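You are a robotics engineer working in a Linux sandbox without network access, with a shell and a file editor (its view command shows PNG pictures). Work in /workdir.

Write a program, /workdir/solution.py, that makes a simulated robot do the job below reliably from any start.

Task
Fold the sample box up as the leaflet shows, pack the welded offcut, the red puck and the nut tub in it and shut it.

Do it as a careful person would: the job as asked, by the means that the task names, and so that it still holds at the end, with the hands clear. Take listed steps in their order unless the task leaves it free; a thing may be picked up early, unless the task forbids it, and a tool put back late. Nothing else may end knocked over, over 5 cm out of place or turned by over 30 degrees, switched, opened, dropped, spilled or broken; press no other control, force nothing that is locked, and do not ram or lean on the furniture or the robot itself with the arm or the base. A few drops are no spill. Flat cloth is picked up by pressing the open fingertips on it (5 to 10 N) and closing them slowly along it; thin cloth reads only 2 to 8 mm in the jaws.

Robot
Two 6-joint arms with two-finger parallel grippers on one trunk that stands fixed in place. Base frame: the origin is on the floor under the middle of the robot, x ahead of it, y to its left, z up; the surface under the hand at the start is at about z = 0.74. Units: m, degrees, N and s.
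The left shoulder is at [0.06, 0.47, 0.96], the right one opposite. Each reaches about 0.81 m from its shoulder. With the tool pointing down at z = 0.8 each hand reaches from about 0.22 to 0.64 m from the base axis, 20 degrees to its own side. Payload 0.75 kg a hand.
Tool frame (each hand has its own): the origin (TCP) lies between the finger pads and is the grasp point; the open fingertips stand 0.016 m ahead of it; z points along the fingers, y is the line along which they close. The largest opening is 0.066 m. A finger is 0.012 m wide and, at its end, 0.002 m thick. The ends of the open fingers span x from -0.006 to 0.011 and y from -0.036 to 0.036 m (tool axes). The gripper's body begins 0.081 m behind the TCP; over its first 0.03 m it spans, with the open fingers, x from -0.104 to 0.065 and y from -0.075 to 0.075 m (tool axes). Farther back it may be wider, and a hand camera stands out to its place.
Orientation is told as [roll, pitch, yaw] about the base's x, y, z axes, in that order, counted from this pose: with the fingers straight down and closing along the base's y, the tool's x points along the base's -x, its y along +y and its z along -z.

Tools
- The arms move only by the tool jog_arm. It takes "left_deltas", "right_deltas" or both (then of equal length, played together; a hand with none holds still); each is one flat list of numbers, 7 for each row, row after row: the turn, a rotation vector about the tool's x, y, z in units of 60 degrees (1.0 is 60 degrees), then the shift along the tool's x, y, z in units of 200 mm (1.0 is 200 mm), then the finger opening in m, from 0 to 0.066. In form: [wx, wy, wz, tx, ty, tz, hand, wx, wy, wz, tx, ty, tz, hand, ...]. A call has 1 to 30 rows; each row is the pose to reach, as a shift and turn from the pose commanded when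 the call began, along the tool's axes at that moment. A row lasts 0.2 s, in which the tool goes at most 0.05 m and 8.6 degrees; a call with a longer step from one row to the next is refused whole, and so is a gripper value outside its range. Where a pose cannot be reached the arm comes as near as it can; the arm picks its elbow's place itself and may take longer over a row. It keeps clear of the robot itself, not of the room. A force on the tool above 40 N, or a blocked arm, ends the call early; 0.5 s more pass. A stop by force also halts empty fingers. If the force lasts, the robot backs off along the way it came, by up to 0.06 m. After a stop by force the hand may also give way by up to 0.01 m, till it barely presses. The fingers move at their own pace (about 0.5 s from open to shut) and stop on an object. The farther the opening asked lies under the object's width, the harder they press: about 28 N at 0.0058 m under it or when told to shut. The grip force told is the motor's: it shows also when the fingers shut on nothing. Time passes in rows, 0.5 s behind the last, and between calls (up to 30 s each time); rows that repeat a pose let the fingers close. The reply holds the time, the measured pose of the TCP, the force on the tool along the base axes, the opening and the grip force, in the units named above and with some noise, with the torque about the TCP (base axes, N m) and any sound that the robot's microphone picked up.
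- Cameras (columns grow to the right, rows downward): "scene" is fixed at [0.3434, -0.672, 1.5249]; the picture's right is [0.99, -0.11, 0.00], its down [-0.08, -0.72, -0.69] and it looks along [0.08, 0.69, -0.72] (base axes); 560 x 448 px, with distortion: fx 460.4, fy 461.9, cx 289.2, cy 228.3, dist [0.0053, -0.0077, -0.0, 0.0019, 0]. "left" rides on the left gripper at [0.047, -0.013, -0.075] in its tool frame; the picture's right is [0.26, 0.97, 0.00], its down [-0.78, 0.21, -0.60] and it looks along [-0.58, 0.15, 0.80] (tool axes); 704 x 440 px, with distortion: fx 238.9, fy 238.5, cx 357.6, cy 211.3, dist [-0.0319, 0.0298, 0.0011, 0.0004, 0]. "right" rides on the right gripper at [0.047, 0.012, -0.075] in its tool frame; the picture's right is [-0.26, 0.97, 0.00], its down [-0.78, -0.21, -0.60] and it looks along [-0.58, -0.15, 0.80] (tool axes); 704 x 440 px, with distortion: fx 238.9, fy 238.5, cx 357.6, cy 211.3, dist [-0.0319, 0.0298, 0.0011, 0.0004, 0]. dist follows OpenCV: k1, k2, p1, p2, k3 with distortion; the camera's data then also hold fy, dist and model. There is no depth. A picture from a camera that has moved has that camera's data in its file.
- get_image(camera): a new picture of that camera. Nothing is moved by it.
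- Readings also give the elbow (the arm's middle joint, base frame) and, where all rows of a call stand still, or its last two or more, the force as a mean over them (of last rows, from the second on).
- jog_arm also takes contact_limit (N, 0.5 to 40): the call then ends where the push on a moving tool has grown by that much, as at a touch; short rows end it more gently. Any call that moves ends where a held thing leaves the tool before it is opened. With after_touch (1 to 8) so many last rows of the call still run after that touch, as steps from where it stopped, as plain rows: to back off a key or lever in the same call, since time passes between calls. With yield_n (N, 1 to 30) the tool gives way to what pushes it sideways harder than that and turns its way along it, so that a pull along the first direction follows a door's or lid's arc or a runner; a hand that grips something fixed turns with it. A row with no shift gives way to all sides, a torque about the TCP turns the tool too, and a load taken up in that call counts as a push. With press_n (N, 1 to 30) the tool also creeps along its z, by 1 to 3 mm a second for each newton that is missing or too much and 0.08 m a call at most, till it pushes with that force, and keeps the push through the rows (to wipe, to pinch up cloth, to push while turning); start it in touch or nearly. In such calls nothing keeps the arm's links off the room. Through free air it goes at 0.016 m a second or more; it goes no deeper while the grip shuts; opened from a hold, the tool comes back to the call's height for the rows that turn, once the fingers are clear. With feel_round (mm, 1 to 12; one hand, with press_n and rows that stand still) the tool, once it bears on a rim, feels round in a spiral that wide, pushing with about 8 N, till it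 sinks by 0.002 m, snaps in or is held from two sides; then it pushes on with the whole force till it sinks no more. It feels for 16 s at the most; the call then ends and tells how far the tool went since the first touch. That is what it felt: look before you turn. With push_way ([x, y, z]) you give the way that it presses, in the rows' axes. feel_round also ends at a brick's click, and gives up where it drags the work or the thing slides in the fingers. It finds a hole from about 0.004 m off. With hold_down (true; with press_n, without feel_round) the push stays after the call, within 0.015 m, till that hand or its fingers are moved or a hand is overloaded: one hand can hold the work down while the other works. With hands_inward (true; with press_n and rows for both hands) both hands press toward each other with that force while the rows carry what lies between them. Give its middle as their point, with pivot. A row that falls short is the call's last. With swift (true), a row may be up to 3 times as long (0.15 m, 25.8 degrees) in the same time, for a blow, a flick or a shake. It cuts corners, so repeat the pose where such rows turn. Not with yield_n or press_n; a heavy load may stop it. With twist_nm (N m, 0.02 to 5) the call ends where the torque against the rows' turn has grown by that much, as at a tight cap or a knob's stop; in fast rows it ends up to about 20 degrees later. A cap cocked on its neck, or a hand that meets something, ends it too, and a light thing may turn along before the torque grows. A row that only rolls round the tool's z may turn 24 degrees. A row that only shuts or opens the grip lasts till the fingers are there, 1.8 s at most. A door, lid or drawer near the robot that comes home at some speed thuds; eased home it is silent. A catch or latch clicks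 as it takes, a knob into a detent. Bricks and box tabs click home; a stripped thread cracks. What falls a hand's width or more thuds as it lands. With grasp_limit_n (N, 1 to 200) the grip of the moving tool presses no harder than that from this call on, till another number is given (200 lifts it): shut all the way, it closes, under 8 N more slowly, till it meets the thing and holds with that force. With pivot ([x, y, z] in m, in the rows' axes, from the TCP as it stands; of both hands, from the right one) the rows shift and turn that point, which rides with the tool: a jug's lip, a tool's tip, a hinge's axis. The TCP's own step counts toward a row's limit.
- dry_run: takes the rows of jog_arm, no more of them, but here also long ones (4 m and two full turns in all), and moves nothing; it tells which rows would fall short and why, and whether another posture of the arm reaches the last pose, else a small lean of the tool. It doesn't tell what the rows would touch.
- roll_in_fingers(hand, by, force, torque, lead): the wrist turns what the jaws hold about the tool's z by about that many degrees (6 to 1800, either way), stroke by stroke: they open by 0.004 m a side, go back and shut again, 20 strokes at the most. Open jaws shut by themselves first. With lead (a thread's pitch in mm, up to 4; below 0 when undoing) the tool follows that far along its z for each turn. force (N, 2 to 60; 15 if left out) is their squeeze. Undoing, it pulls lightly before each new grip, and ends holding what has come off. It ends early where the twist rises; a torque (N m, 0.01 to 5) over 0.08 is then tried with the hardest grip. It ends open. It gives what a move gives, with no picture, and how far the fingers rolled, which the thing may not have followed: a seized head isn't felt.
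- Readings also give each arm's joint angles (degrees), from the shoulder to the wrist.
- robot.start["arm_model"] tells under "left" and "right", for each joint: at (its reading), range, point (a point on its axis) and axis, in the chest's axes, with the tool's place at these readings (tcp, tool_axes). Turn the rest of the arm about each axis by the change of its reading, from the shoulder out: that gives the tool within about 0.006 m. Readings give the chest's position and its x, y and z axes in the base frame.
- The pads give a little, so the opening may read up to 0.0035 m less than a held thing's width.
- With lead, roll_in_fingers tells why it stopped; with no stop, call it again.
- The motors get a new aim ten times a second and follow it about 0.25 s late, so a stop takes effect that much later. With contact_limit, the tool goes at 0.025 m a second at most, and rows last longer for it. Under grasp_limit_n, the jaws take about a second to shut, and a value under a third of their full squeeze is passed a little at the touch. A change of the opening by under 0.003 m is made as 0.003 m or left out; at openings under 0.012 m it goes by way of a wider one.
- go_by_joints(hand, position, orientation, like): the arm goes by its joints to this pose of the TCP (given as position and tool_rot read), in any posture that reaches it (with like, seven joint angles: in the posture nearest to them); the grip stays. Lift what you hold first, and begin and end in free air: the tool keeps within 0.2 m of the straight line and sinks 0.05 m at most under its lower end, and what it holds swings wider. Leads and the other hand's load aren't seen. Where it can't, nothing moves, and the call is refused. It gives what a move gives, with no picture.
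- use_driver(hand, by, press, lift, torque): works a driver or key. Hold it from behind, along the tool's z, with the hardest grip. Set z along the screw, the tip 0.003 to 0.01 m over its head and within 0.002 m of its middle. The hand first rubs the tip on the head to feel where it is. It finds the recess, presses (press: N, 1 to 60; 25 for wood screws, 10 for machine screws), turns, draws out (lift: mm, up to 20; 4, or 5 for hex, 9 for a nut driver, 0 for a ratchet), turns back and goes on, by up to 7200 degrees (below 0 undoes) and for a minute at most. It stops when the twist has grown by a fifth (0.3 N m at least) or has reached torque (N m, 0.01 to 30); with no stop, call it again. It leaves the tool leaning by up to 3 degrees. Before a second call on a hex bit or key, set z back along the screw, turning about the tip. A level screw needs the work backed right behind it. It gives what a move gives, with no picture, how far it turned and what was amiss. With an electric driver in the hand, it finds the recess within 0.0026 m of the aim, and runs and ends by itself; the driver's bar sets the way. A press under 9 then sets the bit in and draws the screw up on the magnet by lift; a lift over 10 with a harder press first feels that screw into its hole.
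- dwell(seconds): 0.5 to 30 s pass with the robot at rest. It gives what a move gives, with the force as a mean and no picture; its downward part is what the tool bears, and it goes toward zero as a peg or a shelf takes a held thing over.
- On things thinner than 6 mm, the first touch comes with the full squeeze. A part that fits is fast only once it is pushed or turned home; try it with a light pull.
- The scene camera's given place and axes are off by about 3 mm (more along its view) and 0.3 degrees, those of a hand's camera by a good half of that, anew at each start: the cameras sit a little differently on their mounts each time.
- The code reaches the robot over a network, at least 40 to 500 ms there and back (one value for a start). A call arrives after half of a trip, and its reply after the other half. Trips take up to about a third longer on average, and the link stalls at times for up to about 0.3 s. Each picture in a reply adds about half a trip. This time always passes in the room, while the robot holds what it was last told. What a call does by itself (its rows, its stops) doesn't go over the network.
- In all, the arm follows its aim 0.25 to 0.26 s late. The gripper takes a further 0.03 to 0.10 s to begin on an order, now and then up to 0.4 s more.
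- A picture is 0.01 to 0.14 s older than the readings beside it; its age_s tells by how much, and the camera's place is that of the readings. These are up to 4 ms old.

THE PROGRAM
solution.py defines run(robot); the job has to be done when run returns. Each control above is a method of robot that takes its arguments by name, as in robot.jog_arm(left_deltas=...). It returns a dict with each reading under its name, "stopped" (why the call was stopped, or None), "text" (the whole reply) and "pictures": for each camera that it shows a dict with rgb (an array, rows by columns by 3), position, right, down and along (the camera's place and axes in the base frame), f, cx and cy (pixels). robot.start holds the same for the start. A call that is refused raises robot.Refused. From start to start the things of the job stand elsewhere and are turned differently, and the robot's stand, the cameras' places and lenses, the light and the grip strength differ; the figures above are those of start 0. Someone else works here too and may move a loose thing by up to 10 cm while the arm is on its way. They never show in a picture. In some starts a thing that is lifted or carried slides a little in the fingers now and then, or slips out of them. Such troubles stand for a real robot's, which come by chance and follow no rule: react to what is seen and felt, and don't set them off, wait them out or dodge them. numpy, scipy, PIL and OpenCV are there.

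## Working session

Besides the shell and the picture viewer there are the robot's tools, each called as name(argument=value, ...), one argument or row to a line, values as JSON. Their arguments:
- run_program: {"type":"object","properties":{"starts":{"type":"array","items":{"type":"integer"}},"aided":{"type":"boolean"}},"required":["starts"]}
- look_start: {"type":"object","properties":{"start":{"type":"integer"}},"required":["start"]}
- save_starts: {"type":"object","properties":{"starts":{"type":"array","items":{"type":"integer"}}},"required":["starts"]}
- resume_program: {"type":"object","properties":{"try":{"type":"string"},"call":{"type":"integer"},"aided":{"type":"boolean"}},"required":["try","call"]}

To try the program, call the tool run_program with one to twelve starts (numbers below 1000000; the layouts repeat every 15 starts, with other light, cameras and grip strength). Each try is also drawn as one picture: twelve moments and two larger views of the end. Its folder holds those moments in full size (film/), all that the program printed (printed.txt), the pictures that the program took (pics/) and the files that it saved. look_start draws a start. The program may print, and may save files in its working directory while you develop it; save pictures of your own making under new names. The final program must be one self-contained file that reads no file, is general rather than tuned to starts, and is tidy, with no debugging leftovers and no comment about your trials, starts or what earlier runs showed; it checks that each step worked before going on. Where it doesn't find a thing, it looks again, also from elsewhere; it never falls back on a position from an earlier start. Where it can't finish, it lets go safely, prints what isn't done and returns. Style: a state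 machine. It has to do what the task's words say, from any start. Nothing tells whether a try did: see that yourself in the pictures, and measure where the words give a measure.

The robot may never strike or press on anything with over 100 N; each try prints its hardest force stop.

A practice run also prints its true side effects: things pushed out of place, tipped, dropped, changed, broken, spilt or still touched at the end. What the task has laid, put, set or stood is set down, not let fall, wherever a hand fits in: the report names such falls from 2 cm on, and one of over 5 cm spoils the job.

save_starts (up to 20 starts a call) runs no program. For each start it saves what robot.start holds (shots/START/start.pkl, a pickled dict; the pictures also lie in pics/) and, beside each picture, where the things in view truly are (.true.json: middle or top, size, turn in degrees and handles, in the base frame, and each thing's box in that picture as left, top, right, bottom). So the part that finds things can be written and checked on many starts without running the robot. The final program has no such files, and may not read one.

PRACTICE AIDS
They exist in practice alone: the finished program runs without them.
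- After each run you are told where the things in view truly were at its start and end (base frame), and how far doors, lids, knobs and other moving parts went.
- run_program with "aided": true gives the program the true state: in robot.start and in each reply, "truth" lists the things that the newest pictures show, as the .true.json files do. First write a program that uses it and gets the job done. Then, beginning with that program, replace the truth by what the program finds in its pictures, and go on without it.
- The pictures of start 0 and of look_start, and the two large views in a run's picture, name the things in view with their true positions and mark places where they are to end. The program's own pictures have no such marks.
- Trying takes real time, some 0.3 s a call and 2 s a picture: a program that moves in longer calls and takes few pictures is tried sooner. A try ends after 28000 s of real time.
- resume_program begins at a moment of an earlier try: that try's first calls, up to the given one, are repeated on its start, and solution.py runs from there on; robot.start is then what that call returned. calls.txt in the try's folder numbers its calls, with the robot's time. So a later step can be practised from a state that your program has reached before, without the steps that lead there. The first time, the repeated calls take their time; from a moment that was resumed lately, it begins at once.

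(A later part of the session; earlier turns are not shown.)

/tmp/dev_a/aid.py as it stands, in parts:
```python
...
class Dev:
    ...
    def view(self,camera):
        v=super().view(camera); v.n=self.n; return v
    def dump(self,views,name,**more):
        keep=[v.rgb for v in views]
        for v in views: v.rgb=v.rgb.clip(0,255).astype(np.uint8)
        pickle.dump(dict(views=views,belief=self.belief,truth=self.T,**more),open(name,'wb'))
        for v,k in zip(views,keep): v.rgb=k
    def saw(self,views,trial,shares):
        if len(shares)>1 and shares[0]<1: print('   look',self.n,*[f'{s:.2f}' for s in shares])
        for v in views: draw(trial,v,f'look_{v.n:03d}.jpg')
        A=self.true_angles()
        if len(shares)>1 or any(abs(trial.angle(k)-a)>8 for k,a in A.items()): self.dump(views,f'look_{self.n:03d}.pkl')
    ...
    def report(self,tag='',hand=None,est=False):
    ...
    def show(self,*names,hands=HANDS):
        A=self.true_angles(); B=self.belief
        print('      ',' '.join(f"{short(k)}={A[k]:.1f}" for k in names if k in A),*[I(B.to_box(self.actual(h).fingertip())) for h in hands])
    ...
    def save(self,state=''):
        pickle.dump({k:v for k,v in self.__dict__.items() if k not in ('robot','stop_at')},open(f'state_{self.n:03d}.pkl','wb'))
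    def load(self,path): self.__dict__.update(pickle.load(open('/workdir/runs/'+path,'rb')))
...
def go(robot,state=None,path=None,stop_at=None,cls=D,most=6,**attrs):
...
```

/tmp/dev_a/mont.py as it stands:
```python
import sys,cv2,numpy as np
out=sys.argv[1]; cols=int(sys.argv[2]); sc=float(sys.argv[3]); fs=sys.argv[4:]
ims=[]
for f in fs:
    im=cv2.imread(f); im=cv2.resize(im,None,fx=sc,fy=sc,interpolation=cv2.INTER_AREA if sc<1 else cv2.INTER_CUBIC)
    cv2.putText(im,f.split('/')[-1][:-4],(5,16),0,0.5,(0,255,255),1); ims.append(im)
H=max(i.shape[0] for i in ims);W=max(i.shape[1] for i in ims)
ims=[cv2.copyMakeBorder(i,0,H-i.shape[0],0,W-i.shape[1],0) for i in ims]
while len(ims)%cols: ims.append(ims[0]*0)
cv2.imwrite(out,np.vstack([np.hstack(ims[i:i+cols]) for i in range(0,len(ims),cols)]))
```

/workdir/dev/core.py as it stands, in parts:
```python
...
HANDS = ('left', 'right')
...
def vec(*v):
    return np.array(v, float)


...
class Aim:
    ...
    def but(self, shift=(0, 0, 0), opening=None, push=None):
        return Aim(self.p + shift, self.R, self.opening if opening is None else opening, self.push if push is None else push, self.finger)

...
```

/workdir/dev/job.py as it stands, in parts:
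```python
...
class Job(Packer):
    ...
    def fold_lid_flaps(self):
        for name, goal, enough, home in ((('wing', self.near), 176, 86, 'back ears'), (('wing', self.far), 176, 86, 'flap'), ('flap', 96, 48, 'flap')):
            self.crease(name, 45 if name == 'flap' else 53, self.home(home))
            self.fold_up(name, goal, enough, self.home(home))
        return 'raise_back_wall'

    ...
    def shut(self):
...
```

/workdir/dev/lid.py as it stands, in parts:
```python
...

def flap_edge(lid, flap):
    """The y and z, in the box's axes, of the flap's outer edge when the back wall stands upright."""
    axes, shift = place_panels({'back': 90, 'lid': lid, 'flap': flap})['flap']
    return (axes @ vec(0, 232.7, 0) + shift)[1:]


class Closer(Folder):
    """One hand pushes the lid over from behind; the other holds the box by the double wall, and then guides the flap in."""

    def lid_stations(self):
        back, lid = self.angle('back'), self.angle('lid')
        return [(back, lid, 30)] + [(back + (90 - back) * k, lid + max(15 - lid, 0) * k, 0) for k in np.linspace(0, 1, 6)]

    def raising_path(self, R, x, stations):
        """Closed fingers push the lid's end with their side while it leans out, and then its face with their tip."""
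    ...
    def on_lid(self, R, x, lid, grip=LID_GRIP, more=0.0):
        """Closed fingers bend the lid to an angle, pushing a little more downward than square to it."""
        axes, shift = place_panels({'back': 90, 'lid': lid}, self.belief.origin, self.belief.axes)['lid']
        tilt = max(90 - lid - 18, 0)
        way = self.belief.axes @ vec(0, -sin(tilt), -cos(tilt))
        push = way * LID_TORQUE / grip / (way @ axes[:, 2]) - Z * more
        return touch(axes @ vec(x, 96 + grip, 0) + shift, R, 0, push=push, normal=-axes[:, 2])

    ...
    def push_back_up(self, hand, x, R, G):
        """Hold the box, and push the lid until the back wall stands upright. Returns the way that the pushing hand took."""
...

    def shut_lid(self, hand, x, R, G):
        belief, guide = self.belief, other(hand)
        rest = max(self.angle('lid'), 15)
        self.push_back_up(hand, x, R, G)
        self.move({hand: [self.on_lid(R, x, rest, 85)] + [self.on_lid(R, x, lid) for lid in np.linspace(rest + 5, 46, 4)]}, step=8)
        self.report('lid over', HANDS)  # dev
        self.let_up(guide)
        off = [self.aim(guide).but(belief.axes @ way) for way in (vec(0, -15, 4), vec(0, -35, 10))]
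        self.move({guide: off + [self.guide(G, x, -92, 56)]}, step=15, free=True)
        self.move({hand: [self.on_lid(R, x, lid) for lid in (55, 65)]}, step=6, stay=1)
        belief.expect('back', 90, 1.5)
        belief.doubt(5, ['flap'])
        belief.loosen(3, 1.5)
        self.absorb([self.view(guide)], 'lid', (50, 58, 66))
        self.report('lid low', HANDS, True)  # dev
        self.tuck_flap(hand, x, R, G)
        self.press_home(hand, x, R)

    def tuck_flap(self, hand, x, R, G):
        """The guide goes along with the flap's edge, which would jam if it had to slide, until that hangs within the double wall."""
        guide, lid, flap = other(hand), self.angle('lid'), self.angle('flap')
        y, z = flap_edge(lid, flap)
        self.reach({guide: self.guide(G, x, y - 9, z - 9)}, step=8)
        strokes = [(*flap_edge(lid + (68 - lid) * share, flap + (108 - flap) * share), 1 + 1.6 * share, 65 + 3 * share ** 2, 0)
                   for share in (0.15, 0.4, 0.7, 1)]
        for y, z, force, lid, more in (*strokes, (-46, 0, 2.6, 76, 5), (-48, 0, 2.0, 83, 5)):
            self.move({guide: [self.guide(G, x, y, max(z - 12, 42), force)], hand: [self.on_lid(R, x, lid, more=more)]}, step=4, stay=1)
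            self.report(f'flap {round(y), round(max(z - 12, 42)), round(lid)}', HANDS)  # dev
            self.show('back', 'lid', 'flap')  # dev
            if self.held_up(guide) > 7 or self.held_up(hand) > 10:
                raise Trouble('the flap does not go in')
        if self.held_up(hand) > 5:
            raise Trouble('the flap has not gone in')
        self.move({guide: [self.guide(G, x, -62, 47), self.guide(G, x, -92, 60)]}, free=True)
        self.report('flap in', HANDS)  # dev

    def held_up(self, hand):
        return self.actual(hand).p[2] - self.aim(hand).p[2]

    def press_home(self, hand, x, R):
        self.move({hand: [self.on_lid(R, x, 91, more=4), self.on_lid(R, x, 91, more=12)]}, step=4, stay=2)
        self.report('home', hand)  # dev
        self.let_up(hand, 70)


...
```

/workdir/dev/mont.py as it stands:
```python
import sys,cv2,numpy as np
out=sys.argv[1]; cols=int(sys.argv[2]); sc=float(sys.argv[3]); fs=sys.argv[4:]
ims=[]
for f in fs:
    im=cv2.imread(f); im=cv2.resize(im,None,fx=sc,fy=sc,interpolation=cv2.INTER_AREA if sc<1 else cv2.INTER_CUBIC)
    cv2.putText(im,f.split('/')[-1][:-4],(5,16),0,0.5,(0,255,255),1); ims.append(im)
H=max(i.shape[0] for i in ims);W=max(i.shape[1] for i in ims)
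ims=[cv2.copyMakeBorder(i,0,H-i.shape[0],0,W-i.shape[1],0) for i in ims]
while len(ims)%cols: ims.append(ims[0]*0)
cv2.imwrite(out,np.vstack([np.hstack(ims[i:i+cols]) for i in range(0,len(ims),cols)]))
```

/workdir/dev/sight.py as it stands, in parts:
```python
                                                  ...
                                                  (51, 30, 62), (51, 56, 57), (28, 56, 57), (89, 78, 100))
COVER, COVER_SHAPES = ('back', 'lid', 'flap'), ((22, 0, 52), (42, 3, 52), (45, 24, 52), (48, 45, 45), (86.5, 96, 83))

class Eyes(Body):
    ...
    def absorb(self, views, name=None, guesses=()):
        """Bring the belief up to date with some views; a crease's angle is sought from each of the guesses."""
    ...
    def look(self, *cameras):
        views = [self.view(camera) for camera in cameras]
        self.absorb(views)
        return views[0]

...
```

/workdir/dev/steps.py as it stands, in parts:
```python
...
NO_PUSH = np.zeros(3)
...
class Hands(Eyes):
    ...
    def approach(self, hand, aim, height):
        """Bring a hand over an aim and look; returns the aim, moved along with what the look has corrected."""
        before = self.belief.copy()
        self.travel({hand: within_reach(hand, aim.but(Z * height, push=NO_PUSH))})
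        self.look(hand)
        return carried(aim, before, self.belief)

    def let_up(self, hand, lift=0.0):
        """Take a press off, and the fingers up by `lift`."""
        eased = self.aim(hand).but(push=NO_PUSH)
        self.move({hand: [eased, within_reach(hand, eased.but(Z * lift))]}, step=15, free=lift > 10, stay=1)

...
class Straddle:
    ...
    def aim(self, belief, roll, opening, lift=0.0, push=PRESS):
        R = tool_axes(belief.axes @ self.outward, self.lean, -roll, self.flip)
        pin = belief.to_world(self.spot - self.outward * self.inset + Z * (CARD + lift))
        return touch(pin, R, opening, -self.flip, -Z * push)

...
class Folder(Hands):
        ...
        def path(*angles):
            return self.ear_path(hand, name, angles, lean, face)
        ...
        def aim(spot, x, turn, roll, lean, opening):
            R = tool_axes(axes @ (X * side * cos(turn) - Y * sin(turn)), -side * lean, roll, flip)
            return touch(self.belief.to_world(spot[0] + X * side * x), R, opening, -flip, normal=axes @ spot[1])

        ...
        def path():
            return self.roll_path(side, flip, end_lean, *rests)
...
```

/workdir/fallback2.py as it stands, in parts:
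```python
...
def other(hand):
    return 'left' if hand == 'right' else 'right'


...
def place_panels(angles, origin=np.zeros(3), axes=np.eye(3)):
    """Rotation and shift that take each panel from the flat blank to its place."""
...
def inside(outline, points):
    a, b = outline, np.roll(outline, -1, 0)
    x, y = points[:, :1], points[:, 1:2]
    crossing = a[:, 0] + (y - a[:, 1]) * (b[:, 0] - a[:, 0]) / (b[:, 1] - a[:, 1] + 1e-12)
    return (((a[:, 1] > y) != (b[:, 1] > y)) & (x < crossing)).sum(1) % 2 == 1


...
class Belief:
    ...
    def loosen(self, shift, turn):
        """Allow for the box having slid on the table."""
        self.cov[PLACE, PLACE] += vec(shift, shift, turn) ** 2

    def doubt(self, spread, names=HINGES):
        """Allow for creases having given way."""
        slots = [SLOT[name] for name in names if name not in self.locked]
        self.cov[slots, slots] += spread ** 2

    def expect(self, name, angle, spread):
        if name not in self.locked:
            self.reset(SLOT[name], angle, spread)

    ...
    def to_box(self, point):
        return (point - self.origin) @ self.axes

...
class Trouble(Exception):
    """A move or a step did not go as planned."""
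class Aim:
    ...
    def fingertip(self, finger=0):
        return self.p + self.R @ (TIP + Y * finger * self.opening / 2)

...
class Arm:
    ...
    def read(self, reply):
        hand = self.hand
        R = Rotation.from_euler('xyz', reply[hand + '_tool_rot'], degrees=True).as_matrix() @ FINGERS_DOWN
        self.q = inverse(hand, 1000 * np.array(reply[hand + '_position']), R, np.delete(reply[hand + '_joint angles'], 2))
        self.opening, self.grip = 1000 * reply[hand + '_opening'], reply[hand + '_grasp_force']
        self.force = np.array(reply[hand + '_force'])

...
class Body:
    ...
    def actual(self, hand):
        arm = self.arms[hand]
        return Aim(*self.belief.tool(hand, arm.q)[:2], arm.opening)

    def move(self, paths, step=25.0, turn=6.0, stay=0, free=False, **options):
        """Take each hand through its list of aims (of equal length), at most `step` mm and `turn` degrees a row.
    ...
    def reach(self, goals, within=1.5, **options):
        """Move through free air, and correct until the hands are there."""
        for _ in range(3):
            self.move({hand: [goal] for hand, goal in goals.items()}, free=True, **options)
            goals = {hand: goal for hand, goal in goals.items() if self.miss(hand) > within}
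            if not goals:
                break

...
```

```bash
cd /workdir
cd dev; for f in core sight steps lid job; do cp $f.py ${f}_v5.py; done
python3 - <<'E'
import re
s=open('lid.py').read()
a=s.index('def flap_edge'); b=s.index('class Closer')
s=s[:a]+'''def flap_edge(back, lid, flap):
    """The y and z of the flap's outer edge, in the box's axes."""
    axes, shift = place_panels({'back': back, 'lid': lid, 'flap': flap})['flap']
    return (axes @ vec(0, 232.7, 0) + shift)[1:]


'''+s[b:]
a=s.index('    def shut_lid'); b=s.index('    def held_up')
s=s[:a]+'''    def shut_lid(self, hand, x, R, G):
        if self.angle('lid') < 70:
            self.lower_lid(hand, x, R, G)
            self.sweep_flap(hand, x, R, G)
        else:
            self.approach(hand, self.on_lid(R, x, 72).but(push=NO_PUSH), 40)
            self.approach(other(hand), self.guide(G, x, -68, 44), 40)
            self.watch_flap(other(hand))
        self.tuck_flap(hand, x, R, G)
        self.press_home(hand, x, R)

    def lower_lid(self, hand, x, R, G):
        belief, guide = self.belief, other(hand)
        rest = max(self.angle('lid'), 15)
        self.push_back_up(hand, x, R, G)
        self.move({hand: [self.on_lid(R, x, rest, 85)] + [self.on_lid(R, x, lid) for lid in np.linspace(rest + 5, 46, 4)]}, step=8)
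        self.report('lid over', HANDS)  # dev
        self.let_up(guide)
        off = [self.aim(guide).but(belief.axes @ way) for way in (vec(0, -15, 4), vec(0, -35, 10))]
        self.move({guide: off + [self.guide(G, x, -92, 56)]}, step=15, free=True)
        self.move({hand: [self.on_lid(R, x, lid) for lid in (55, 65)]}, step=6, stay=1)
        # A lid that has been down before bends more easily, and leaves the back wall leaning out.
        back = 90 if rest < 30 else 82
        belief.expect('back', back, 1.5)
        belief.doubt(5, ['flap'])
        belief.loosen(3, 1.5)
        self.absorb([self.view(guide)], 'lid', vec(140, 148, 156) - back)
        self.report('lid low', HANDS, True)  # dev

    def sweep_flap(self, hand, x, R, G):
        """The guide goes along with the flap's edge, which would jam if it had to slide, until that hangs over the inside."""
        guide, (back, lid, flap) = other(hand), map(self.angle, COVER)
        y, z = flap_edge(back, lid, flap)
        self.reach({guide: self.guide(G, x, y - 9, z - 9)}, step=8)
        for share in (0.15, 0.4, 0.7, 1):
            y, z = flap_edge(back, lid + (158 - back - lid) * share, flap + (108 - flap) * share)
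            aims = {guide: [self.guide(G, x, min(y, -45), max(z - 12, 42), 1 + 1.6 * share)], hand: [self.on_lid(R, x, 65 + 3 * share ** 2)]}
            self.move(aims, step=4, stay=1)
            self.report(f'flap {round(y), round(max(z - 12, 42))}', HANDS)  # dev
            self.show('back', 'lid', 'flap')  # dev
            if self.held_up(guide) > 7:
                raise Trouble('the guide rides on the flap')
        for name, angle, spread in zip(COVER, (83, 75, 96), (3, 3, 5)):
            self.belief.expect(name, angle, spread)
        self.watch_flap(guide)

    def watch_flap(self, guide):
        """Look whether the box has slid away from the guide. Returns how far short of the inside that is."""
        self.belief.loosen(4, 1)
        self.belief.doubt(3, COVER)
        self.look(guide)
        self.dump([self.last_view], f'tuck_{self.n:03d}.pkl')  # dev
        self.report('watched', HANDS, True)  # dev
        self.show('back', 'lid', 'flap')  # dev
        return -49.5 - self.belief.to_box(self.actual(guide).fingertip())[1]

    def tuck_flap(self, hand, x, R, G):
        """The push on the lid holds the box, while the guide keeps the flap within the double wall."""
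        guide = other(hand)
        for force in (2.6, 5, 7, 9):
            self.move({guide: [self.guide(G, x, -46, 42, force)], hand: [self.on_lid(R, x, 76, more=5)]}, step=4, stay=1)
            if self.watch_flap(guide) < 0:
                break
        self.move({guide: [self.guide(G, x, -48, 42, 2)], hand: [self.on_lid(R, x, 83, more=5)]}, step=4, stay=1)
        self.show('back', 'lid', 'flap')  # dev
        if self.held_up(hand) > 5:
            raise Trouble('the flap has not gone in')
        self.move({guide: [self.guide(G, x, -62, 47), self.guide(G, x, -92, 60)]}, free=True)
        self.report('flap in', HANDS)  # dev

'''+s[b:]
open('lid.py','w').write(s)
s=open('sight.py').read()
s=s.replace("(48, 45, 45), (86.5, 96, 83))","(48, 45, 45), (83, 81, 82), (86.5, 96, 83))")
open('sight.py','w').write(s)
s=open('job.py').read()
s=s.replace("('flap', 96, 48, 'flap')","('flap', 98, 52, 'flap')")
open('job.py','w').write(s)
s=open('aid.py').read()
s=s.replace("v.n=self.n; return v","v.n=self.n; self.last_view=v; return v").replace("if k not in ('robot','stop_at')","if k not in ('robot','stop_at','last_view')")
open('aid.py','w').write(s)
E
sed -n 152,178p steps.py; sed -n 168,176p sight.py; cat ../w.sh; python3 -c "
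from job import *
for b,l,f in ((90,68,108),(82,76,108),(82,76,97)): print(flap_edge(b,l,f))"
```

```text
    def approach(self, hand, aim, height):
        """Bring a hand over an aim and look; returns the aim, moved along with what the look has corrected."""
        before = self.belief.copy()
        self.travel({hand: within_reach(hand, aim.but(Z * height, push=NO_PUSH))})
        self.look(hand)
        return carried(aim, before, self.belief)

    def let_up(self, hand, lift=0.0):
        """Take a press off, and the fingers up by `lift`."""
        eased = self.aim(hand).but(push=NO_PUSH)
        self.move({hand: [eased, within_reach(hand, eased.but(Z * lift))]}, step=15, free=lift > 10, stay=1)

    def let_go(self, hand, opening=GAPE):
        self.move({hand: [self.aim(hand).but(opening=opening, push=NO_PUSH)]}, stay=2, grasp_limit_n=200)
        self.let_up(hand, 50)

    def withdraw(self):
        """Let go of whatever the hands hold or press, and draw them back the way the fingers point."""
        self.move({hand: [self.aim(hand).but(opening=max(self.arms[hand].opening + 6, 26), push=NO_PUSH)] for hand in HANDS},
                  stay=2, grasp_limit_n=200)
        for hand in sorted(HANDS, key=lambda hand: -self.aim(hand).p[2]):
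            aim = self.aim(hand)
            if aim.p[2] < TABLE + 200:
                self.move({hand: [within_reach(hand, aim.but(25 * Z - 35 * aim.R[:, 2]))]}, step=12, free=True)
            self.park(hand)

    # ---- pressing and pinching

# The angles at which creases that follow each other may come to rest.
STRIP, STRIP_SHAPES = ('front', 'top', 'inner'), ((4, 0, 0), (28, 0, 0), (51, 5, 3), (51, 32, 8), (51, 54, 22),
                                                  (51, 30, 62), (51, 56, 57), (28, 56, 57), (89, 78, 100))
COVER, COVER_SHAPES = ('back', 'lid', 'flap'), ((22, 0, 52), (42, 3, 52), (45, 24, 52), (48, 45, 45), (83, 81, 82), (86.5, 96, 83))


class Eyes(Body):
    """Keeps track of where the box and the things to pack are."""
#!/bin/bash
# write a dev solution.py: ./w.sh "args of go after robot"
cat > /workdir/solution.py <<X
import sys; sys.path.insert(0,'/workdir/dev')
from aid import *
def run(robot): go(robot,$1)
X
[-44.63421317  50.43205856]
[-39.48480843  50.0719771 ]
[-44.86344689  51.26358799]
```

```bash
cd /workdir/dev; python3 - <<'E'
s=open('lid.py').read()
s=s.replace("""            self.approach(hand, self.on_lid(R, x, 72).but(push=NO_PUSH), 40)
            self.approach(other(hand), self.guide(G, x, -68, 44), 40)
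""","""            for mover, aim in ((hand, self.on_lid(R, x, 70)), (other(hand), self.guide(G, x, -66, 44))):
                self.reach({mover: self.approach(mover, aim, 40).but(push=NO_PUSH)}, step=12)
""")
s=s.replace("""        guide, (back, lid, flap) = other(hand), map(self.angle, COVER)
        y, z = flap_edge(back, lid, flap)
""","""        guide, seen = other(hand), vec(*map(self.angle, COVER))
        y, z = flap_edge(*seen)
""")
s=s.replace("""            y, z = flap_edge(back, lid + (158 - back - lid) * share, flap + (108 - flap) * share)
            aims = {guide: [self.guide(G, x, min(y, -45), max(z - 12, 42), 1 + 1.6 * share)], hand: [self.on_lid(R, x, 65 + 3 * share ** 2)]}
            self.move(aims, step=4, stay=1)
""","""            y, z = flap_edge(*seen + (vec(90, 68, 108) - seen) * share)
            self.move({guide: [self.guide(G, x, y, max(z - 12, 42), 1 + 1.6 * share)], hand: [self.on_lid(R, x, 65 + 3 * share ** 2)]}, step=4, stay=1)
""")
open('lid.py','w').write(s)
E
timeout 500 python3 mock.py 13 10 2>&1 | tail -22 | cut -c1-160; cd ..; ./w.sh "'shut','086',most=0"
```

```text
[418 -5 -11] foldanear 9;[418 -5 -11] fold_frontear 9;[405 -45 28] bend_side 14;[405 -40 25] fold_flap 13;[410 -20 -22] pack_box 14;[410 -20 -22] pack_weldedoff
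   route heights [14, 14, 14, 14, 14, 14, 14, 55, 55, 55, 55, 55, 55]
   route heights [14, 14, 14, 14, 14, 14, 14, 14, 14, 50, 50, 50, 50, 50, 50, 50, 50, 50, 50, 50, 50, 50, 50]
Traceback (most recent call last):
  File "/workdir/dev/mock.py", line 55, in <module>
    try: b.run()
         ~~~~~^^
  File "/workdir/dev/job.py", line 30, in run
    following = getattr(self, state)()
  File "/workdir/dev/job.py", line 259, in shut
    self.shut_lid(*self.prepare(self.plan_lid, self.home('lid'), 'shut the lid'))
    ~~~~~~~~~~~~~^^^^^^^^^^^^^^^^^^^^^^^^^^^^^^^^^^^^^^^^^^^^^^^^^^^^^^^^^^^^^^^^
  File "/workdir/dev/lid.py", line 90, in shut_lid
    self.sweep_flap(hand, x, R, G)
    ~~~~~~~~~~~~~~~^^^^^^^^^^^^^^^
  File "/workdir/dev/lid.py", line 130, in sweep_flap
    self.watch_flap(guide)
    ~~~~~~~~~~~~~~~^^^^^^^
  File "/workdir/dev/lid.py", line 137, in watch_flap
    self.dump([self.last_view], f'tuck_{self.n:03d}.pkl')  # dev
               ^^^^^^^^^^^^^^
AttributeError: 'M' object has no attribute 'last_view'
```

```bash
cd /workdir/dev; python3 - <<'E'
s=open('lid.py').read()
s=s.replace("self.dump([self.last_view], f'tuck_{self.n:03d}.pkl')  # dev","self.keep('tuck')  # dev")
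open('lid.py','w').write(s)
s=open('aid.py').read()
s=s.replace("    def saw(self,","    def keep(self,tag):\n        if hasattr(self,'last_view'): self.dump([self.last_view],f'{tag}_{self.n:03d}.pkl')\n    def saw(self,",1)
open('aid.py','w').write(s)
E
timeout 500 python3 mock.py 13 2>&1 | tail -4 | cut -c1-160
```

```text
== shut n=424 t=1144 cpu=27
  > shut the lid room 28: l 0 [2 -6 -8] [0 4 -9]
The box is folded, packed and shut.
   t=1217 n=451 cpu=28
```

resume_program(
  try="086_start115",
  call=603,
  aided=true,
)

```text
start 115: the program ran to its end; ended at 1199 s after 40 calls; force stops 0; side effects: none; picture: runs/087_start115/film.png
truly, at the start (base frame, m): sample box middle [0.404, 0.152, 0.741], turned -160.0 degrees; welded offcut middle [0.351, -0.224, 0.751], turned 65.0 degrees; sample box inside top [0.405, 0.151, 0.743], turned -160.0 degrees; red puck middle [0.477, -0.282, 0.75], turned 1.0 degrees; nut tub middle [0.42, 0.345, 0.753], turned 13.0 degrees; sample box left front ear middle [0.474, 0.26, 0.741], turned to 0.0 degrees (shut 90.0, open 0.0); sample box inner wall middle [0.364, 0.266, 0.741], turned to 0.0 degrees (shut 90.0, open 0.0); sample box wall top middle [0.371, 0.246, 0.741], turned to -0.0 degrees (shut 90.0, open 0.0); sample box left side middle [0.501, 0.187, 0.741], turned to 0.0 degrees (shut 90.0, open 0.0); sample box right lid wing middle [0.368, -0.023, 0.741], turned to 0.0 degrees (shut 90.0, open 0.0); sample box front wall middle [0.378, 0.226, 0.741], turned to -0.0 degrees (shut 90.0, open 0.0); sample box lid flap middle [0.477, -0.054, 0.741], turned to 0.0 degrees (shut 90.0, open 0.0); sample box right back ear middle [0.334, 0.046, 0.741], turned to 0.0 degrees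 (shut 90.0, open 0.0); sample box lid middle [0.454, 0.011, 0.741], turned to -0.0 degrees (shut 90.0, open 0.0); sample box left back ear middle [0.526, 0.114, 0.741], turned to 0.0 degrees (shut 90.0, open 0.0); box leaflet middle [0.715, 0.141, 0.873], turned -93.0 degrees
truly, at the end (base frame, m): sample box middle [0.413, 0.012, 0.741], turned -158.0 degrees; sample box inside top [0.414, 0.01, 0.743], turned -158.0 degrees; sample box wall top middle [0.392, 0.064, 0.779], turned to 83.6 degrees (shut 90.0, open 0.0); sample box front wall middle [0.391, 0.067, 0.76], turned to 89.2 degrees (shut 90.0, open 0.0); sample box inner wall middle [0.394, 0.06, 0.761], turned to 95.2 degrees (shut 90.0, open 0.0); sample box lid flap middle [0.396, 0.056, 0.759], turned to 82.5 degrees (shut 90.0, open 0.0); sample box back wall middle [0.436, -0.044, 0.76], turned to 86.2 degrees (shut 90.0, open 0.0); sample box right lid wing middle [0.341, -0.023, 0.762], turned to 88.9 degrees (shut 90.0, open 0.0); sample box right side middle [0.335, -0.019, 0.76], turned to 90.1 degrees (shut 90.0, open 0.0); sample box lid middle [0.416, 0.005, 0.776], turned to 96.6 degrees (shut 90.0, open 0.0); sample box left side middle [0.491, 0.043, 0.76], turned to 89.7 degrees (shut 90.0, open 0.0)
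truly, parts that move: sample box left front ear turns from 90 (shut) to 0 (open) degrees: 0 at the start, -3.8 to 152.3 on the way, 89.4 at the end; sample box inner wall turns from 90 (shut) to 0 (open) degrees: 0 at the start, -0.8 to 109.4 on the way, 95.2 at the end; sample box wall top turns from 90 (shut) to 0 (open) degrees: -0 at the start, -0.9 to 98.2 on the way, 83.6 at the end; sample box left side turns from 90 (shut) to 0 (open) degrees: 0 at the start, 0 to 136.2 on the way, 89.7 at the end; sample box right lid wing turns from 90 (shut) to 0 (open) degrees: 0 at the start, 0 to 172 on the way, 88.9 at the end; sample box front wall turns from 90 (shut) to 0 (open) degrees: -0 at the start, -0 to 91.1 on the way, 89.2 at the end; sample box lid flap turns from 90 (shut) to 0 (open) degrees: 0 at the start, 0 to 96.5 on the way, 82.5 at the end; sample box right back ear turns from 90 (shut) to 0 (open) degrees: 0 at the start, -15.8 to 172 on the way, 89.2 at the end
```

```bash
cd /workdir; grep -v "^ *$" runs/087_start115/printed.txt | cut -c1-170; cd dev; R=../runs/087_start115; python3 mont.py ../v/a.png 2 1.0 $(ls $R/look_6[23]*.jpg | head -4)
```

```text
== shut n=603 t=1130 cpu=1
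  > shut the lid room 28: r 0 [-2 -6 -8] [0 4 -9]
[608] pressed: |l e[0 0 0] o0
[612] back up: lid=9 |l e[0 -1 0] o0 |r e[-4 4 2] o0
[613] lid over: back=91 lid=40 |l e[0 -1 0] o0 |r e[-1 2 3] o0
[617] lid low: lid=61 |l e[0 -1 0] o0 |r e[-1 0 3] o0
[621] flap (-63, 65): lid=65 flap=57 |l e[0 1 1] o0 |r e[-1 3 0] o0
       back=89.3 lid=64.6 flap=56.7 [0 -64 67] [-1 1 69]
[622] flap (-60, 55): back=86 lid=70 flap=71 |l e[1 4 3] o0 |r e[0 3 0] o0
       back=85.5 lid=69.5 flap=70.9 [0 -58 59] [0 1 69]
[623] flap (-53, 45): back=81 lid=76 flap=85 |l e[0 4 3] o0 |r e[1 0 1] o0
       back=81.4 lid=75.8 flap=84.8 [0 -51 50] [1 -3 69]
[624] flap (-45, 42): flap=96 BE+=89 |l e[0 1 0] o0 |r e[1 0 0] o0
       back=81.7 lid=77.3 flap=96.4 [0 -46 44] [1 -3 67]
[625] watched: |l e[0 1 0] o0 |r e[1 0 0] o0
       back=81.7 lid=77.3 flap=96.5 [1 -46 44] [2 -3 67]
[627] watched: lid=83 flap=87 BE+=89(94) |l e[1 1 0] o0 |r e[1 3 -1] o0
       back=83.6 lid=83.2 flap=87.3 [1 -51 43] [1 -7 57]
[629] watched: lid=86(79) flap=88(93) BE+=89(94) box[413 13 741 -158] |l e[1 5 4] o0 |r e[1 4 -4] o0
       back=84.1 lid=85.5 flap=87.8 [1 -49 47] [1 -8 54]
       back=84.4 lid=86.8 flap=87.8 [1 -48 44] [1 -8 52]
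[631] flap in: back=84 |l e[0 2 0] o0 |r e[1 0 1] o0
[632] home: lid=96 flap=83 |r e[2 1 -3] o0
[643] final: W-=91(96)
The box is folded, packed and shut.
```

View /workdir/v/a.png

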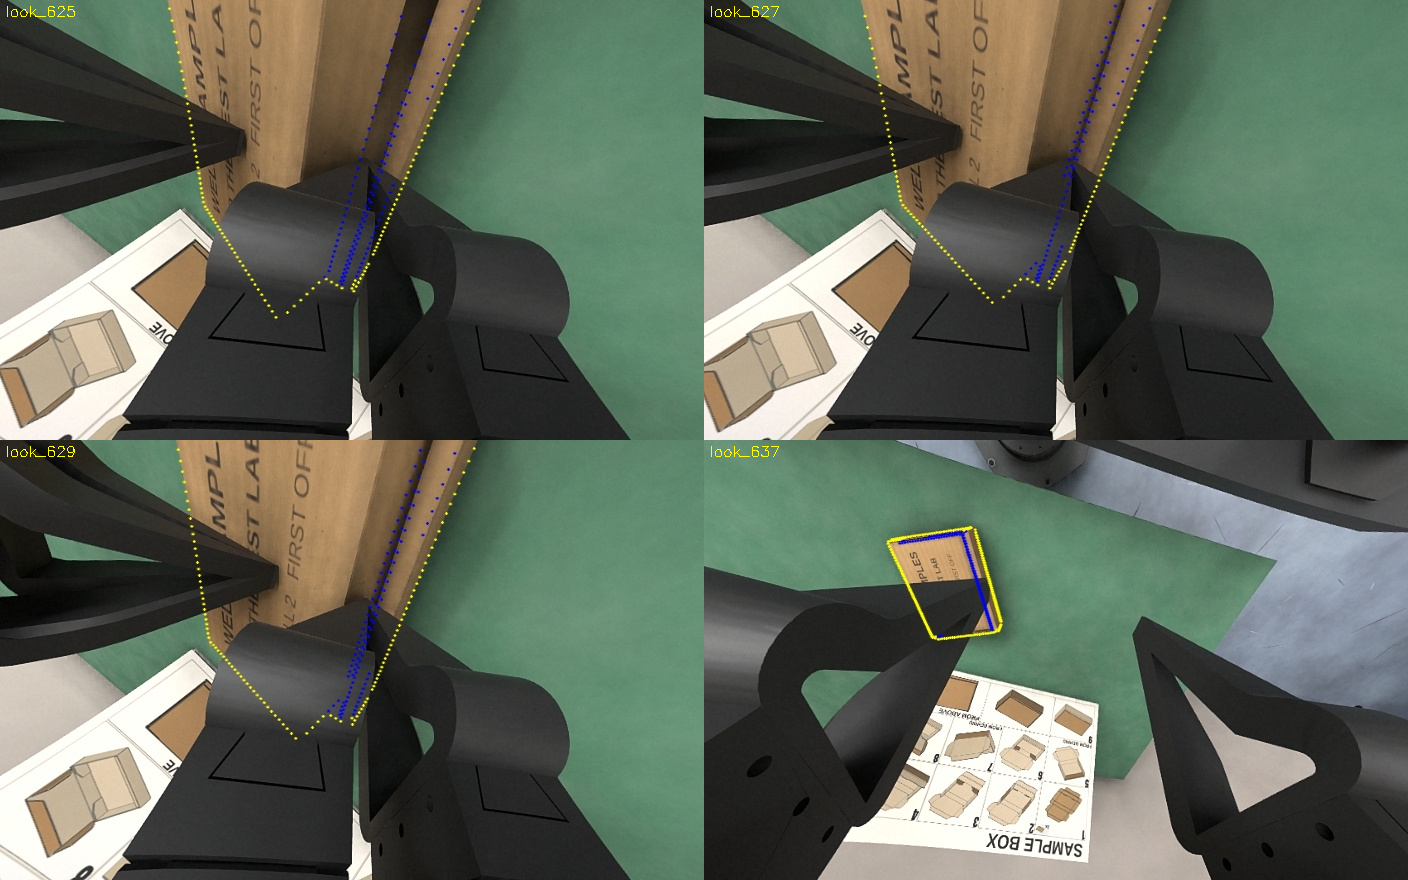

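```bash
cd /workdir; sed -i 's/return -49.5 - self.belief/return -51 - self.belief/' dev/lid.py; cat > dev/exp.py <<'E'
from aid import *
class Short(D):
    """the belief is off after the lid is low; the first looks may be blind; may let go"""
    off=7; blind=1; quit_at=None; seen=0
    def sweep_flap(self,*a):
        self.belief.x[:3]-=self.belief.axes[:,1]*self.off; self.off=0
        super().sweep_flap(*a)
    def watch_flap(self,guide):
        self.seen+=1
        if self.seen==self.quit_at: raise Trouble('test')
        if self.seen<=self.blind: return 0
        return super().watch_flap(guide)
E
cat > solution.py <<'E'
import sys; sys.path.insert(0,'/workdir/dev')
from exp import *
def run(robot): go(robot,'shut','086_start115/state_603.pkl',cls=Short,most=0,off=7,blind=1)
E
```

```text
(no output)
```

resume_program(
  try="086_start115",
  call=603,
  aided=true,
)

```text
start 115: the program ran to its end; ended at 1200 s after 41 calls; force stops 0; side effects: none; picture: runs/088_start115/film.png
truly, at the start (base frame, m): sample box middle [0.404, 0.152, 0.741], turned -160.0 degrees; welded offcut middle [0.351, -0.224, 0.751], turned 65.0 degrees; sample box inside top [0.405, 0.151, 0.743], turned -160.0 degrees; red puck middle [0.477, -0.282, 0.75], turned 1.0 degrees; nut tub middle [0.42, 0.345, 0.753], turned 13.0 degrees; sample box left front ear middle [0.474, 0.26, 0.741], turned to 0.0 degrees (shut 90.0, open 0.0); sample box inner wall middle [0.364, 0.266, 0.741], turned to 0.0 degrees (shut 90.0, open 0.0); sample box wall top middle [0.371, 0.246, 0.741], turned to -0.0 degrees (shut 90.0, open 0.0); sample box left side middle [0.501, 0.187, 0.741], turned to 0.0 degrees (shut 90.0, open 0.0); sample box right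 lid wing middle [0.368, -0.023, 0.741], turned to 0.0 degrees (shut 90.0, open 0.0); sample box front wall middle [0.378, 0.226, 0.741], turned to -0.0 degrees (shut 90.0, open 0.0); sample box lid flap middle [0.477, -0.054, 0.741], turned to 0.0 degrees (shut 90.0, open 0.0); sample box right back ear middle [0.334, 0.046, 0.741], turned to 0.0 degrees (shut 90.0, open 0.0); sample box lid middle [0.454, 0.011, 0.741], turned to -0.0 degrees (shut 90.0, open 0.0); sample box left back ear middle [0.526, 0.114, 0.741], turned to 0.0 degrees (shut 90.0, open 0.0); box leaflet middle [0.715, 0.141, 0.873], turned -93.0 degrees
truly, at the end (base frame, m): sample box middle [0.41, 0.019, 0.741], turned -158.0 degrees; sample box inside top [0.411, 0.017, 0.743], turned -158.0 degrees; sample box wall top middle [0.39, 0.071, 0.779], turned to 83.9 degrees (shut 90.0, open 0.0); sample box front wall middle [0.388, 0.074, 0.76], turned to 89.2 degrees (shut 90.0, open 0.0); sample box inner wall middle [0.391, 0.067, 0.761], turned to 95.1 degrees (shut 90.0, open 0.0); sample box lid flap middle [0.393, 0.063, 0.759], turned to 82.4 degrees (shut 90.0, open 0.0); sample box back wall middle [0.433, -0.037, 0.76], turned to 86.3 degrees (shut 90.0, open 0.0); sample box right lid wing middle [0.338, -0.016, 0.762], turned to 89.2 degrees (shut 90.0, open 0.0); sample box right side middle [0.332, -0.012, 0.76], turned to 90.1 degrees (shut 90.0, open 0.0); sample box lid middle [0.413, 0.012, 0.776], turned to 96.5 degrees (shut 90.0, open 0.0); sample box left side middle [0.488, 0.05, 0.76], turned to 89.7 degrees (shut 90.0, open 0.0)
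truly, parts that move: sample box left front ear turns from 90 (shut) to 0 (open) degrees: 0 at the start, 0 to 91.2 on the way, 89.5 at the end; sample box inner wall turns from 90 (shut) to 0 (open) degrees: 0 at the start, 0 to 95.2 on the way, 95.1 at the end; sample box wall top turns from 90 (shut) to 0 (open) degrees: -0 at the start, -0 to 83.9 on the way, 83.9 at the end; sample box left side turns from 90 (shut) to 0 (open) degrees: 0 at the start, 0 to 89.7 on the way, 89.7 at the end; sample box right lid wing turns from 90 (shut) to 0 (open) degrees: 0 at the start, 0 to 89.2 on the way, 89.2 at the end; sample box front wall turns from 90 (shut) to 0 (open) degrees: -0 at the start, -0 to 90.9 on the way, 89.2 at the end; sample box lid flap turns from 90 (shut) to 0 (open) degrees: 0 at the start, 0 to 97.9 on the way, 82.4 at the end; sample box right back ear turns from 90 (shut) to 0 (open) degrees: 0 at the start, 0 to 93.5 on the way, 89.2 at the end
```

```bash
cd /workdir; grep -v "^ *$" runs/088_start115/printed.txt | tail -22| cut -c1-170; sed -i 's/most=0,off=7,blind=1/most=3,off=6,blind=9,quit_at=2/' solution.py; sed -i 's/if self.seen==self.quit_at: raise/if self.seen==self.quit_at: self.blind=0; raise/' dev/exp.py
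```

```text
[612] back up: back=91 lid=9 |l e[1 -2 0] o0 |r e[-5 4 2] o0
[613] lid over: lid=42 |l e[1 -3 0] o0 |r e[-2 2 2] o0
[617] lid low: lid=62 |l e[0 -2 0] o0 |r e[-2 1 2] o0
[621] flap (-65, 63): |l e[2 4 4] o0 |r e[-3 6 0] o0
       back=90.9 lid=63.8 flap=47.7 [2 -63 68] [-3 4 70]
[622] flap (-61, 54): flap=54 |l e[2 4 3] o0 |r e[-4 4 1] o0
       back=90.8 lid=64.5 flap=53.9 [2 -60 58] [-4 2 70]
[623] flap (-54, 44): lid=68 flap=74 |l e[2 3 2] o0 |r e[-4 4 1] o0
       back=88.4 lid=67.7 flap=73.6 [2 -53 48] [-4 2 70]
[624] flap (-45, 42): back=87 flap=87 |l e[2 1 0] o0 |r e[-5 5 3] o0
       back=86.8 lid=69.5 flap=87.2 [2 -46 43] [-5 2 70]
[626] watched: lid=72 flap=81(96) |l e[1 -1 -2] o0 |r e[-7 7 9] o0
       back=86.2 lid=72.1 flap=81.1 [3 -56 41] [-4 -5 67]
[628] watched: front=91 back=81 lid=77 BE-=89(94) |l e[3 -3 -2] o0 |r e[-5 4 9] o0
       back=81.4 lid=76.8 flap=82.8 [3 -52 41] [-5 -2 67]
[630] watched: flap=98(87) BE-=89(94) |l e[2 4 0] o0 |r e[-5 4 8] o0
       back=81.6 lid=77.1 flap=97.9 [2 -45 43] [-6 -2 66]
       back=84.6 lid=87.2 flap=87.9 [3 -48 41] [-3 -3 51]
[632] flap in: back=85 lid=87 flap=88 |l e[2 2 0] o0 |r e[-3 5 0] o0
[633] home: lid=96 flap=82 BE+=89 |r e[0 5 -3] o0
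[644] final:
The box is folded, packed and shut.
```

resume_program(
  try="086_start115",
  call=603,
  aided=true,
)

```text
start 115: the program ran to its end; ended at 1272 s after 76 calls; force stops 0; side effects: none; picture: runs/089_start115/film.png
truly, at the start (base frame, m): sample box middle [0.404, 0.152, 0.741], turned -160.0 degrees; welded offcut middle [0.351, -0.224, 0.751], turned 65.0 degrees; sample box inside top [0.405, 0.151, 0.743], turned -160.0 degrees; red puck middle [0.477, -0.282, 0.75], turned 1.0 degrees; nut tub middle [0.42, 0.345, 0.753], turned 13.0 degrees; sample box left front ear middle [0.474, 0.26, 0.741], turned to 0.0 degrees (shut 90.0, open 0.0); sample box inner wall middle [0.364, 0.266, 0.741], turned to 0.0 degrees (shut 90.0, open 0.0); sample box wall top middle [0.371, 0.246, 0.741], turned to -0.0 degrees (shut 90.0, open 0.0); sample box left side middle [0.501, 0.187, 0.741], turned to 0.0 degrees (shut 90.0, open 0.0); sample box right lid wing middle [0.368, -0.023, 0.741], turned to 0.0 degrees (shut 90.0, open 0.0); sample box front wall middle [0.378, 0.226, 0.741], turned to -0.0 degrees (shut 90.0, open 0.0); sample box lid flap middle [0.477, -0.054, 0.741], turned to 0.0 degrees (shut 90.0, open 0.0); sample box right back ear middle [0.334, 0.046, 0.741], turned to 0.0 degrees (shut 90.0, open 0.0); sample box lid middle [0.454, 0.011, 0.741], turned to -0.0 degrees (shut 90.0, open 0.0); sample box left back ear middle [0.526, 0.114, 0.741], turned to 0.0 degrees (shut 90.0, open 0.0); box leaflet middle [0.715, 0.141, 0.873], turned -93.0 degrees
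truly, at the end (base frame, m): sample box inside top [0.414, 0.011, 0.743], turned -158.0 degrees; sample box wall top middle [0.392, 0.065, 0.779], turned to 83.8 degrees (shut 90.0, open 0.0); sample box front wall middle [0.391, 0.068, 0.76], turned to 89.2 degrees (shut 90.0, open 0.0); sample box inner wall middle [0.394, 0.061, 0.761], turned to 95.2 degrees (shut 90.0, open 0.0); sample box lid flap middle [0.396, 0.057, 0.759], turned to 82.3 degrees (shut 90.0, open 0.0); sample box back wall middle [0.436, -0.043, 0.76], turned to 86.3 degrees (shut 90.0, open 0.0); sample box right lid wing middle [0.342, -0.022, 0.762], turned to 89.0 degrees (shut 90.0, open 0.0); sample box right side middle [0.336, -0.019, 0.76], turned to 90.1 degrees (shut 90.0, open 0.0); sample box lid middle [0.416, 0.006, 0.776], turned to 96.6 degrees (shut 90.0, open 0.0); sample box left side middle [0.491, 0.045, 0.76], turned to 89.7 degrees (shut 90.0, open 0.0)
truly, parts that move: sample box left front ear turns from 90 (shut) to 0 (open) degrees: 0 at the start, 0 to 89.4 on the way, 89.4 at the end; sample box inner wall turns from 90 (shut) to 0 (open) degrees: 0 at the start, 0 to 95.2 on the way, 95.2 at the end; sample box wall top turns from 90 (shut) to 0 (open) degrees: -0 at the start, -0 to 83.8 on the way, 83.8 at the end; sample box left side turns from 90 (shut) to 0 (open) degrees: 0 at the start, 0 to 89.7 on the way, 89.7 at the end; sample box right lid wing turns from 90 (shut) to 0 (open) degrees: 0 at the start, 0 to 89 on the way, 89 at the end; sample box front wall turns from 90 (shut) to 0 (open) degrees: -0 at the start, -0 to 89.2 on the way, 89.2 at the end; sample box lid flap turns from 90 (shut) to 0 (open) degrees: 0 at the start, 0 to 88.9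 on the way, 82.3 at the end; sample box right back ear turns from 90 (shut) to 0 (open) degrees: 0 at the start, 0 to 93.5 on the way, 89.2 at the end
```

```bash
cd /workdir; grep -v "^ *$" runs/089_start115/printed.txt | tail -42| cut -c1-170; sed -i 's/most=3,off=6,blind=9,quit_at=2/most=3,off=4,blind=9,quit_at=0/' solution.py; cat >> dev/exp.py <<'E'
    def recover(self):
        self.blind=0; return super().recover()
E
```

```text
== shut n=603 t=1130 cpu=0
  > shut the lid room 28: r 0 [-2 -6 -8] [0 4 -9]
[608] pressed: |l e[2 0 0] o0
[612] back up: back=91 lid=9 |l e[3 -1 0] o0 |r e[-4 4 3] o0
[613] lid over: lid=42 |l e[3 -1 0] o0 |r e[-2 1 2] o0
[617] lid low: lid=60 |l e[1 -2 -1] o0 |r e[-2 1 3] o0
[621] flap (-63, 65): |l e[-1 2 2] o0 |r e[-4 6 2] o0
       back=90.9 lid=62.2 flap=47.7 [-1 -64 68] [-4 4 72]
[622] flap (-59, 55): flap=54 |l e[0 2 1] o0 |r e[-4 5 1] o0
       back=90.8 lid=63.4 flap=54.5 [0 -60 57] [-4 3 70]
[623] flap (-53, 45): lid=65 flap=76 |l e[0 2 2] o0 |r e[-5 5 2] o0
       back=89.5 lid=65.1 flap=76.5 [-1 -53 48] [-5 3 71]
[624] flap (-45, 42): flap=89 |l e[0 -1 -1] o0 |r e[-5 5 3] o0
       back=88.6 lid=66.9 flap=88.9 [-1 -48 42] [-5 2 70]
shut: test
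== recover n=625 t=1172 cpu=2
   items fcut in[47 -7 179] e[-1 -4] puck in[-5 24 180] e[1 -3]  tub in[-45 -7 0] e[1 -3]
[654] recovered: back=84 lid=82 BE+=89(83) W+=89(96) BE-=89(83)
== shut n=654 t=1216 cpu=25
  > shut the lid room 27: r 0 [-2 -6 -8] [0 4 -9]
[663] watched: BE+=89(83) W+=89(96) BE-=89(83) |l e[0 -2 -1] o0 |r e[1 0 -1] o0
       back=83.5 lid=82.4 flap=86.9 [0 -71 44] [1 -4 64]
[665] watched: lid=86 BE+=89(83) W+=89(96) BE-=89(83) box[413 13 741 -158] |l e[1 2 1] o0 |r e[1 3 -6] o0
       back=84.2 lid=86.1 flap=87.9 [0 -49 44] [0 -5 52]
       back=84.8 lid=88.5 flap=87.7 [0 -49 44] [0 -6 49]
[667] flap in: |l e[1 3 1] o0 |r e[0 2 -2] o0
[668] home: lid=97 flap=82 |r e[1 2 -3] o0
[679] final: BE+=89(83) W+=89(96) BE-=89(84)
The box is folded, packed and shut.
```

resume_program(
  try="086_start115",
  call=625,
  aided=true,
)

```text
start 115: the program ran to its end; ended at 1179 s after 1 calls; force stops 0; side effects: labbox lid is still touched; picture: runs/090_start115/film.png
truly, at the start (base frame, m): sample box middle [0.404, 0.152, 0.741], turned -160.0 degrees; welded offcut middle [0.351, -0.224, 0.751], turned 65.0 degrees; sample box inside top [0.405, 0.151, 0.743], turned -160.0 degrees; red puck middle [0.477, -0.282, 0.75], turned 1.0 degrees; nut tub middle [0.42, 0.345, 0.753], turned 13.0 degrees; sample box left front ear middle [0.474, 0.26, 0.741], turned to 0.0 degrees (shut 90.0, open 0.0); sample box inner wall middle [0.364, 0.266, 0.741], turned to 0.0 degrees (shut 90.0, open 0.0); sample box wall top middle [0.371, 0.246, 0.741], turned to -0.0 degrees (shut 90.0, open 0.0); sample box left side middle [0.501, 0.187, 0.741], turned to 0.0 degrees (shut 90.0, open 0.0); sample box right lid wing middle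 [0.368, -0.023, 0.741], turned to 0.0 degrees (shut 90.0, open 0.0); sample box front wall middle [0.378, 0.226, 0.741], turned to -0.0 degrees (shut 90.0, open 0.0); sample box lid flap middle [0.477, -0.054, 0.741], turned to 0.0 degrees (shut 90.0, open 0.0); sample box right back ear middle [0.334, 0.046, 0.741], turned to 0.0 degrees (shut 90.0, open 0.0); sample box lid middle [0.454, 0.011, 0.741], turned to -0.0 degrees (shut 90.0, open 0.0); sample box left back ear middle [0.526, 0.114, 0.741], turned to 0.0 degrees (shut 90.0, open 0.0); box leaflet middle [0.715, 0.141, 0.873], turned -93.0 degrees
truly, at the end (base frame, m): sample box middle [0.415, 0.011, 0.741], turned -157.0 degrees; welded offcut middle [0.37, 0.001, 0.754], turned 23.0 degrees; sample box inside top [0.416, 0.01, 0.743], turned -157.0 degrees; red puck middle [0.429, -0.009, 0.753], turned 32.0 degrees; nut tub middle [0.454, 0.037, 0.756], turned -16.0 degrees; sample box lid middle [0.418, 0.004, 0.785], turned to 88.6 degrees (shut 90.0, open 0.0); sample box lid flap middle [0.397, 0.055, 0.777], turned to 87.6 degrees (shut 90.0, open 0.0); sample box wall top middle [0.393, 0.063, 0.779], turned to 86.3 degrees (shut 90.0, open 0.0); sample box inner wall middle [0.395, 0.06, 0.761], turned to 92.6 degrees (shut 90.0, open 0.0); sample box front wall middle [0.392, 0.066, 0.76], turned to 89.1 degrees (shut 90.0, open 0.0); sample box back wall middle [0.438, -0.045, 0.76], turned to 84.9 degrees (shut 90.0, open 0.0); sample box left lid wing middle [0.49, 0.038, 0.772], turned to 91.2 degrees (shut 90.0, open 0.0); sample box right lid wing middle [0.343, -0.024, 0.772], turned to 88.9 degrees (shut 90.0, open 0.0); sample box left front ear middle [0.45, 0.087, 0.76],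 turned to 89.4 degrees (shut 90.0, open 0.0); sample box left side middle [0.493, 0.044, 0.76], turned to 88.5 degrees (shut 90.0, open 0.0); sample box right side middle [0.338, -0.021, 0.76], turned to 90.1 degrees (shut 90.0, open 0.0)
truly, parts that move: sample box left front ear turns from 90 (shut) to 0 (open) degrees: 0 at the start, 0 to 89.4 on the way, 89.4 at the end; sample box inner wall turns from 90 (shut) to 0 (open) degrees: 0 at the start, 0 to 95.2 on the way, 92.6 at the end; sample box wall top turns from 90 (shut) to 0 (open) degrees: -0 at the start, -0 to 86.3 on the way, 86.3 at the end; sample box left side turns from 90 (shut) to 0 (open) degrees: 0 at the start, 0 to 88.5 on the way, 88.5 at the end; sample box right lid wing turns from 90 (shut) to 0 (open) degrees: 0 at the start, 0 to 88.9 on the way, 88.9 at the end; sample box front wall turns from 90 (shut) to 0 (open) degrees: -0 at the start, -0 to 89.2 on the way, 89.1 at the end; sample box lid flap turns from 90 (shut) to 0 (open) degrees: 0 at the start, 0 to 87.6 on the way, 87.6 at the end; sample box right back ear turns from 90 (shut) to 0 (open) degrees: 0 at the start, 0 to 93.6 on the way, 89.5 at the end
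```

```bash
cd /workdir; grep -v "^ *$" runs/090_start115/printed.txt | tail -12| cut -c1-200; sed -i 's/most=3,off=4,blind=9,quit_at=0/most=3,off=9,blind=9,quit_at=0/' solution.py
```

```text
== shut n=603 t=1130 cpu=0
  > shut the lid room 28: r 0 [-2 -6 -8] [0 4 -9]
   !! 604 {'left hand out of reach, approached as far as the arm can': 'row 20 (row 20: joint 6 at its end (1 is at the shoulder); short by 0.002 m and 8.0 degr
shut: an arm fell short
== recover n=604 t=1179 cpu=1
recover: the left hand cannot reach [388.  72. 908.]
== recover n=604 t=1179 cpu=1
recover: the left hand cannot reach [388.  72. 908.]
== recover n=604 t=1179 cpu=1
recover: the left hand cannot reach [388.  72. 908.]
== give_up n=604 t=1179 cpu=1
Not done: shut, and what follows it.
```

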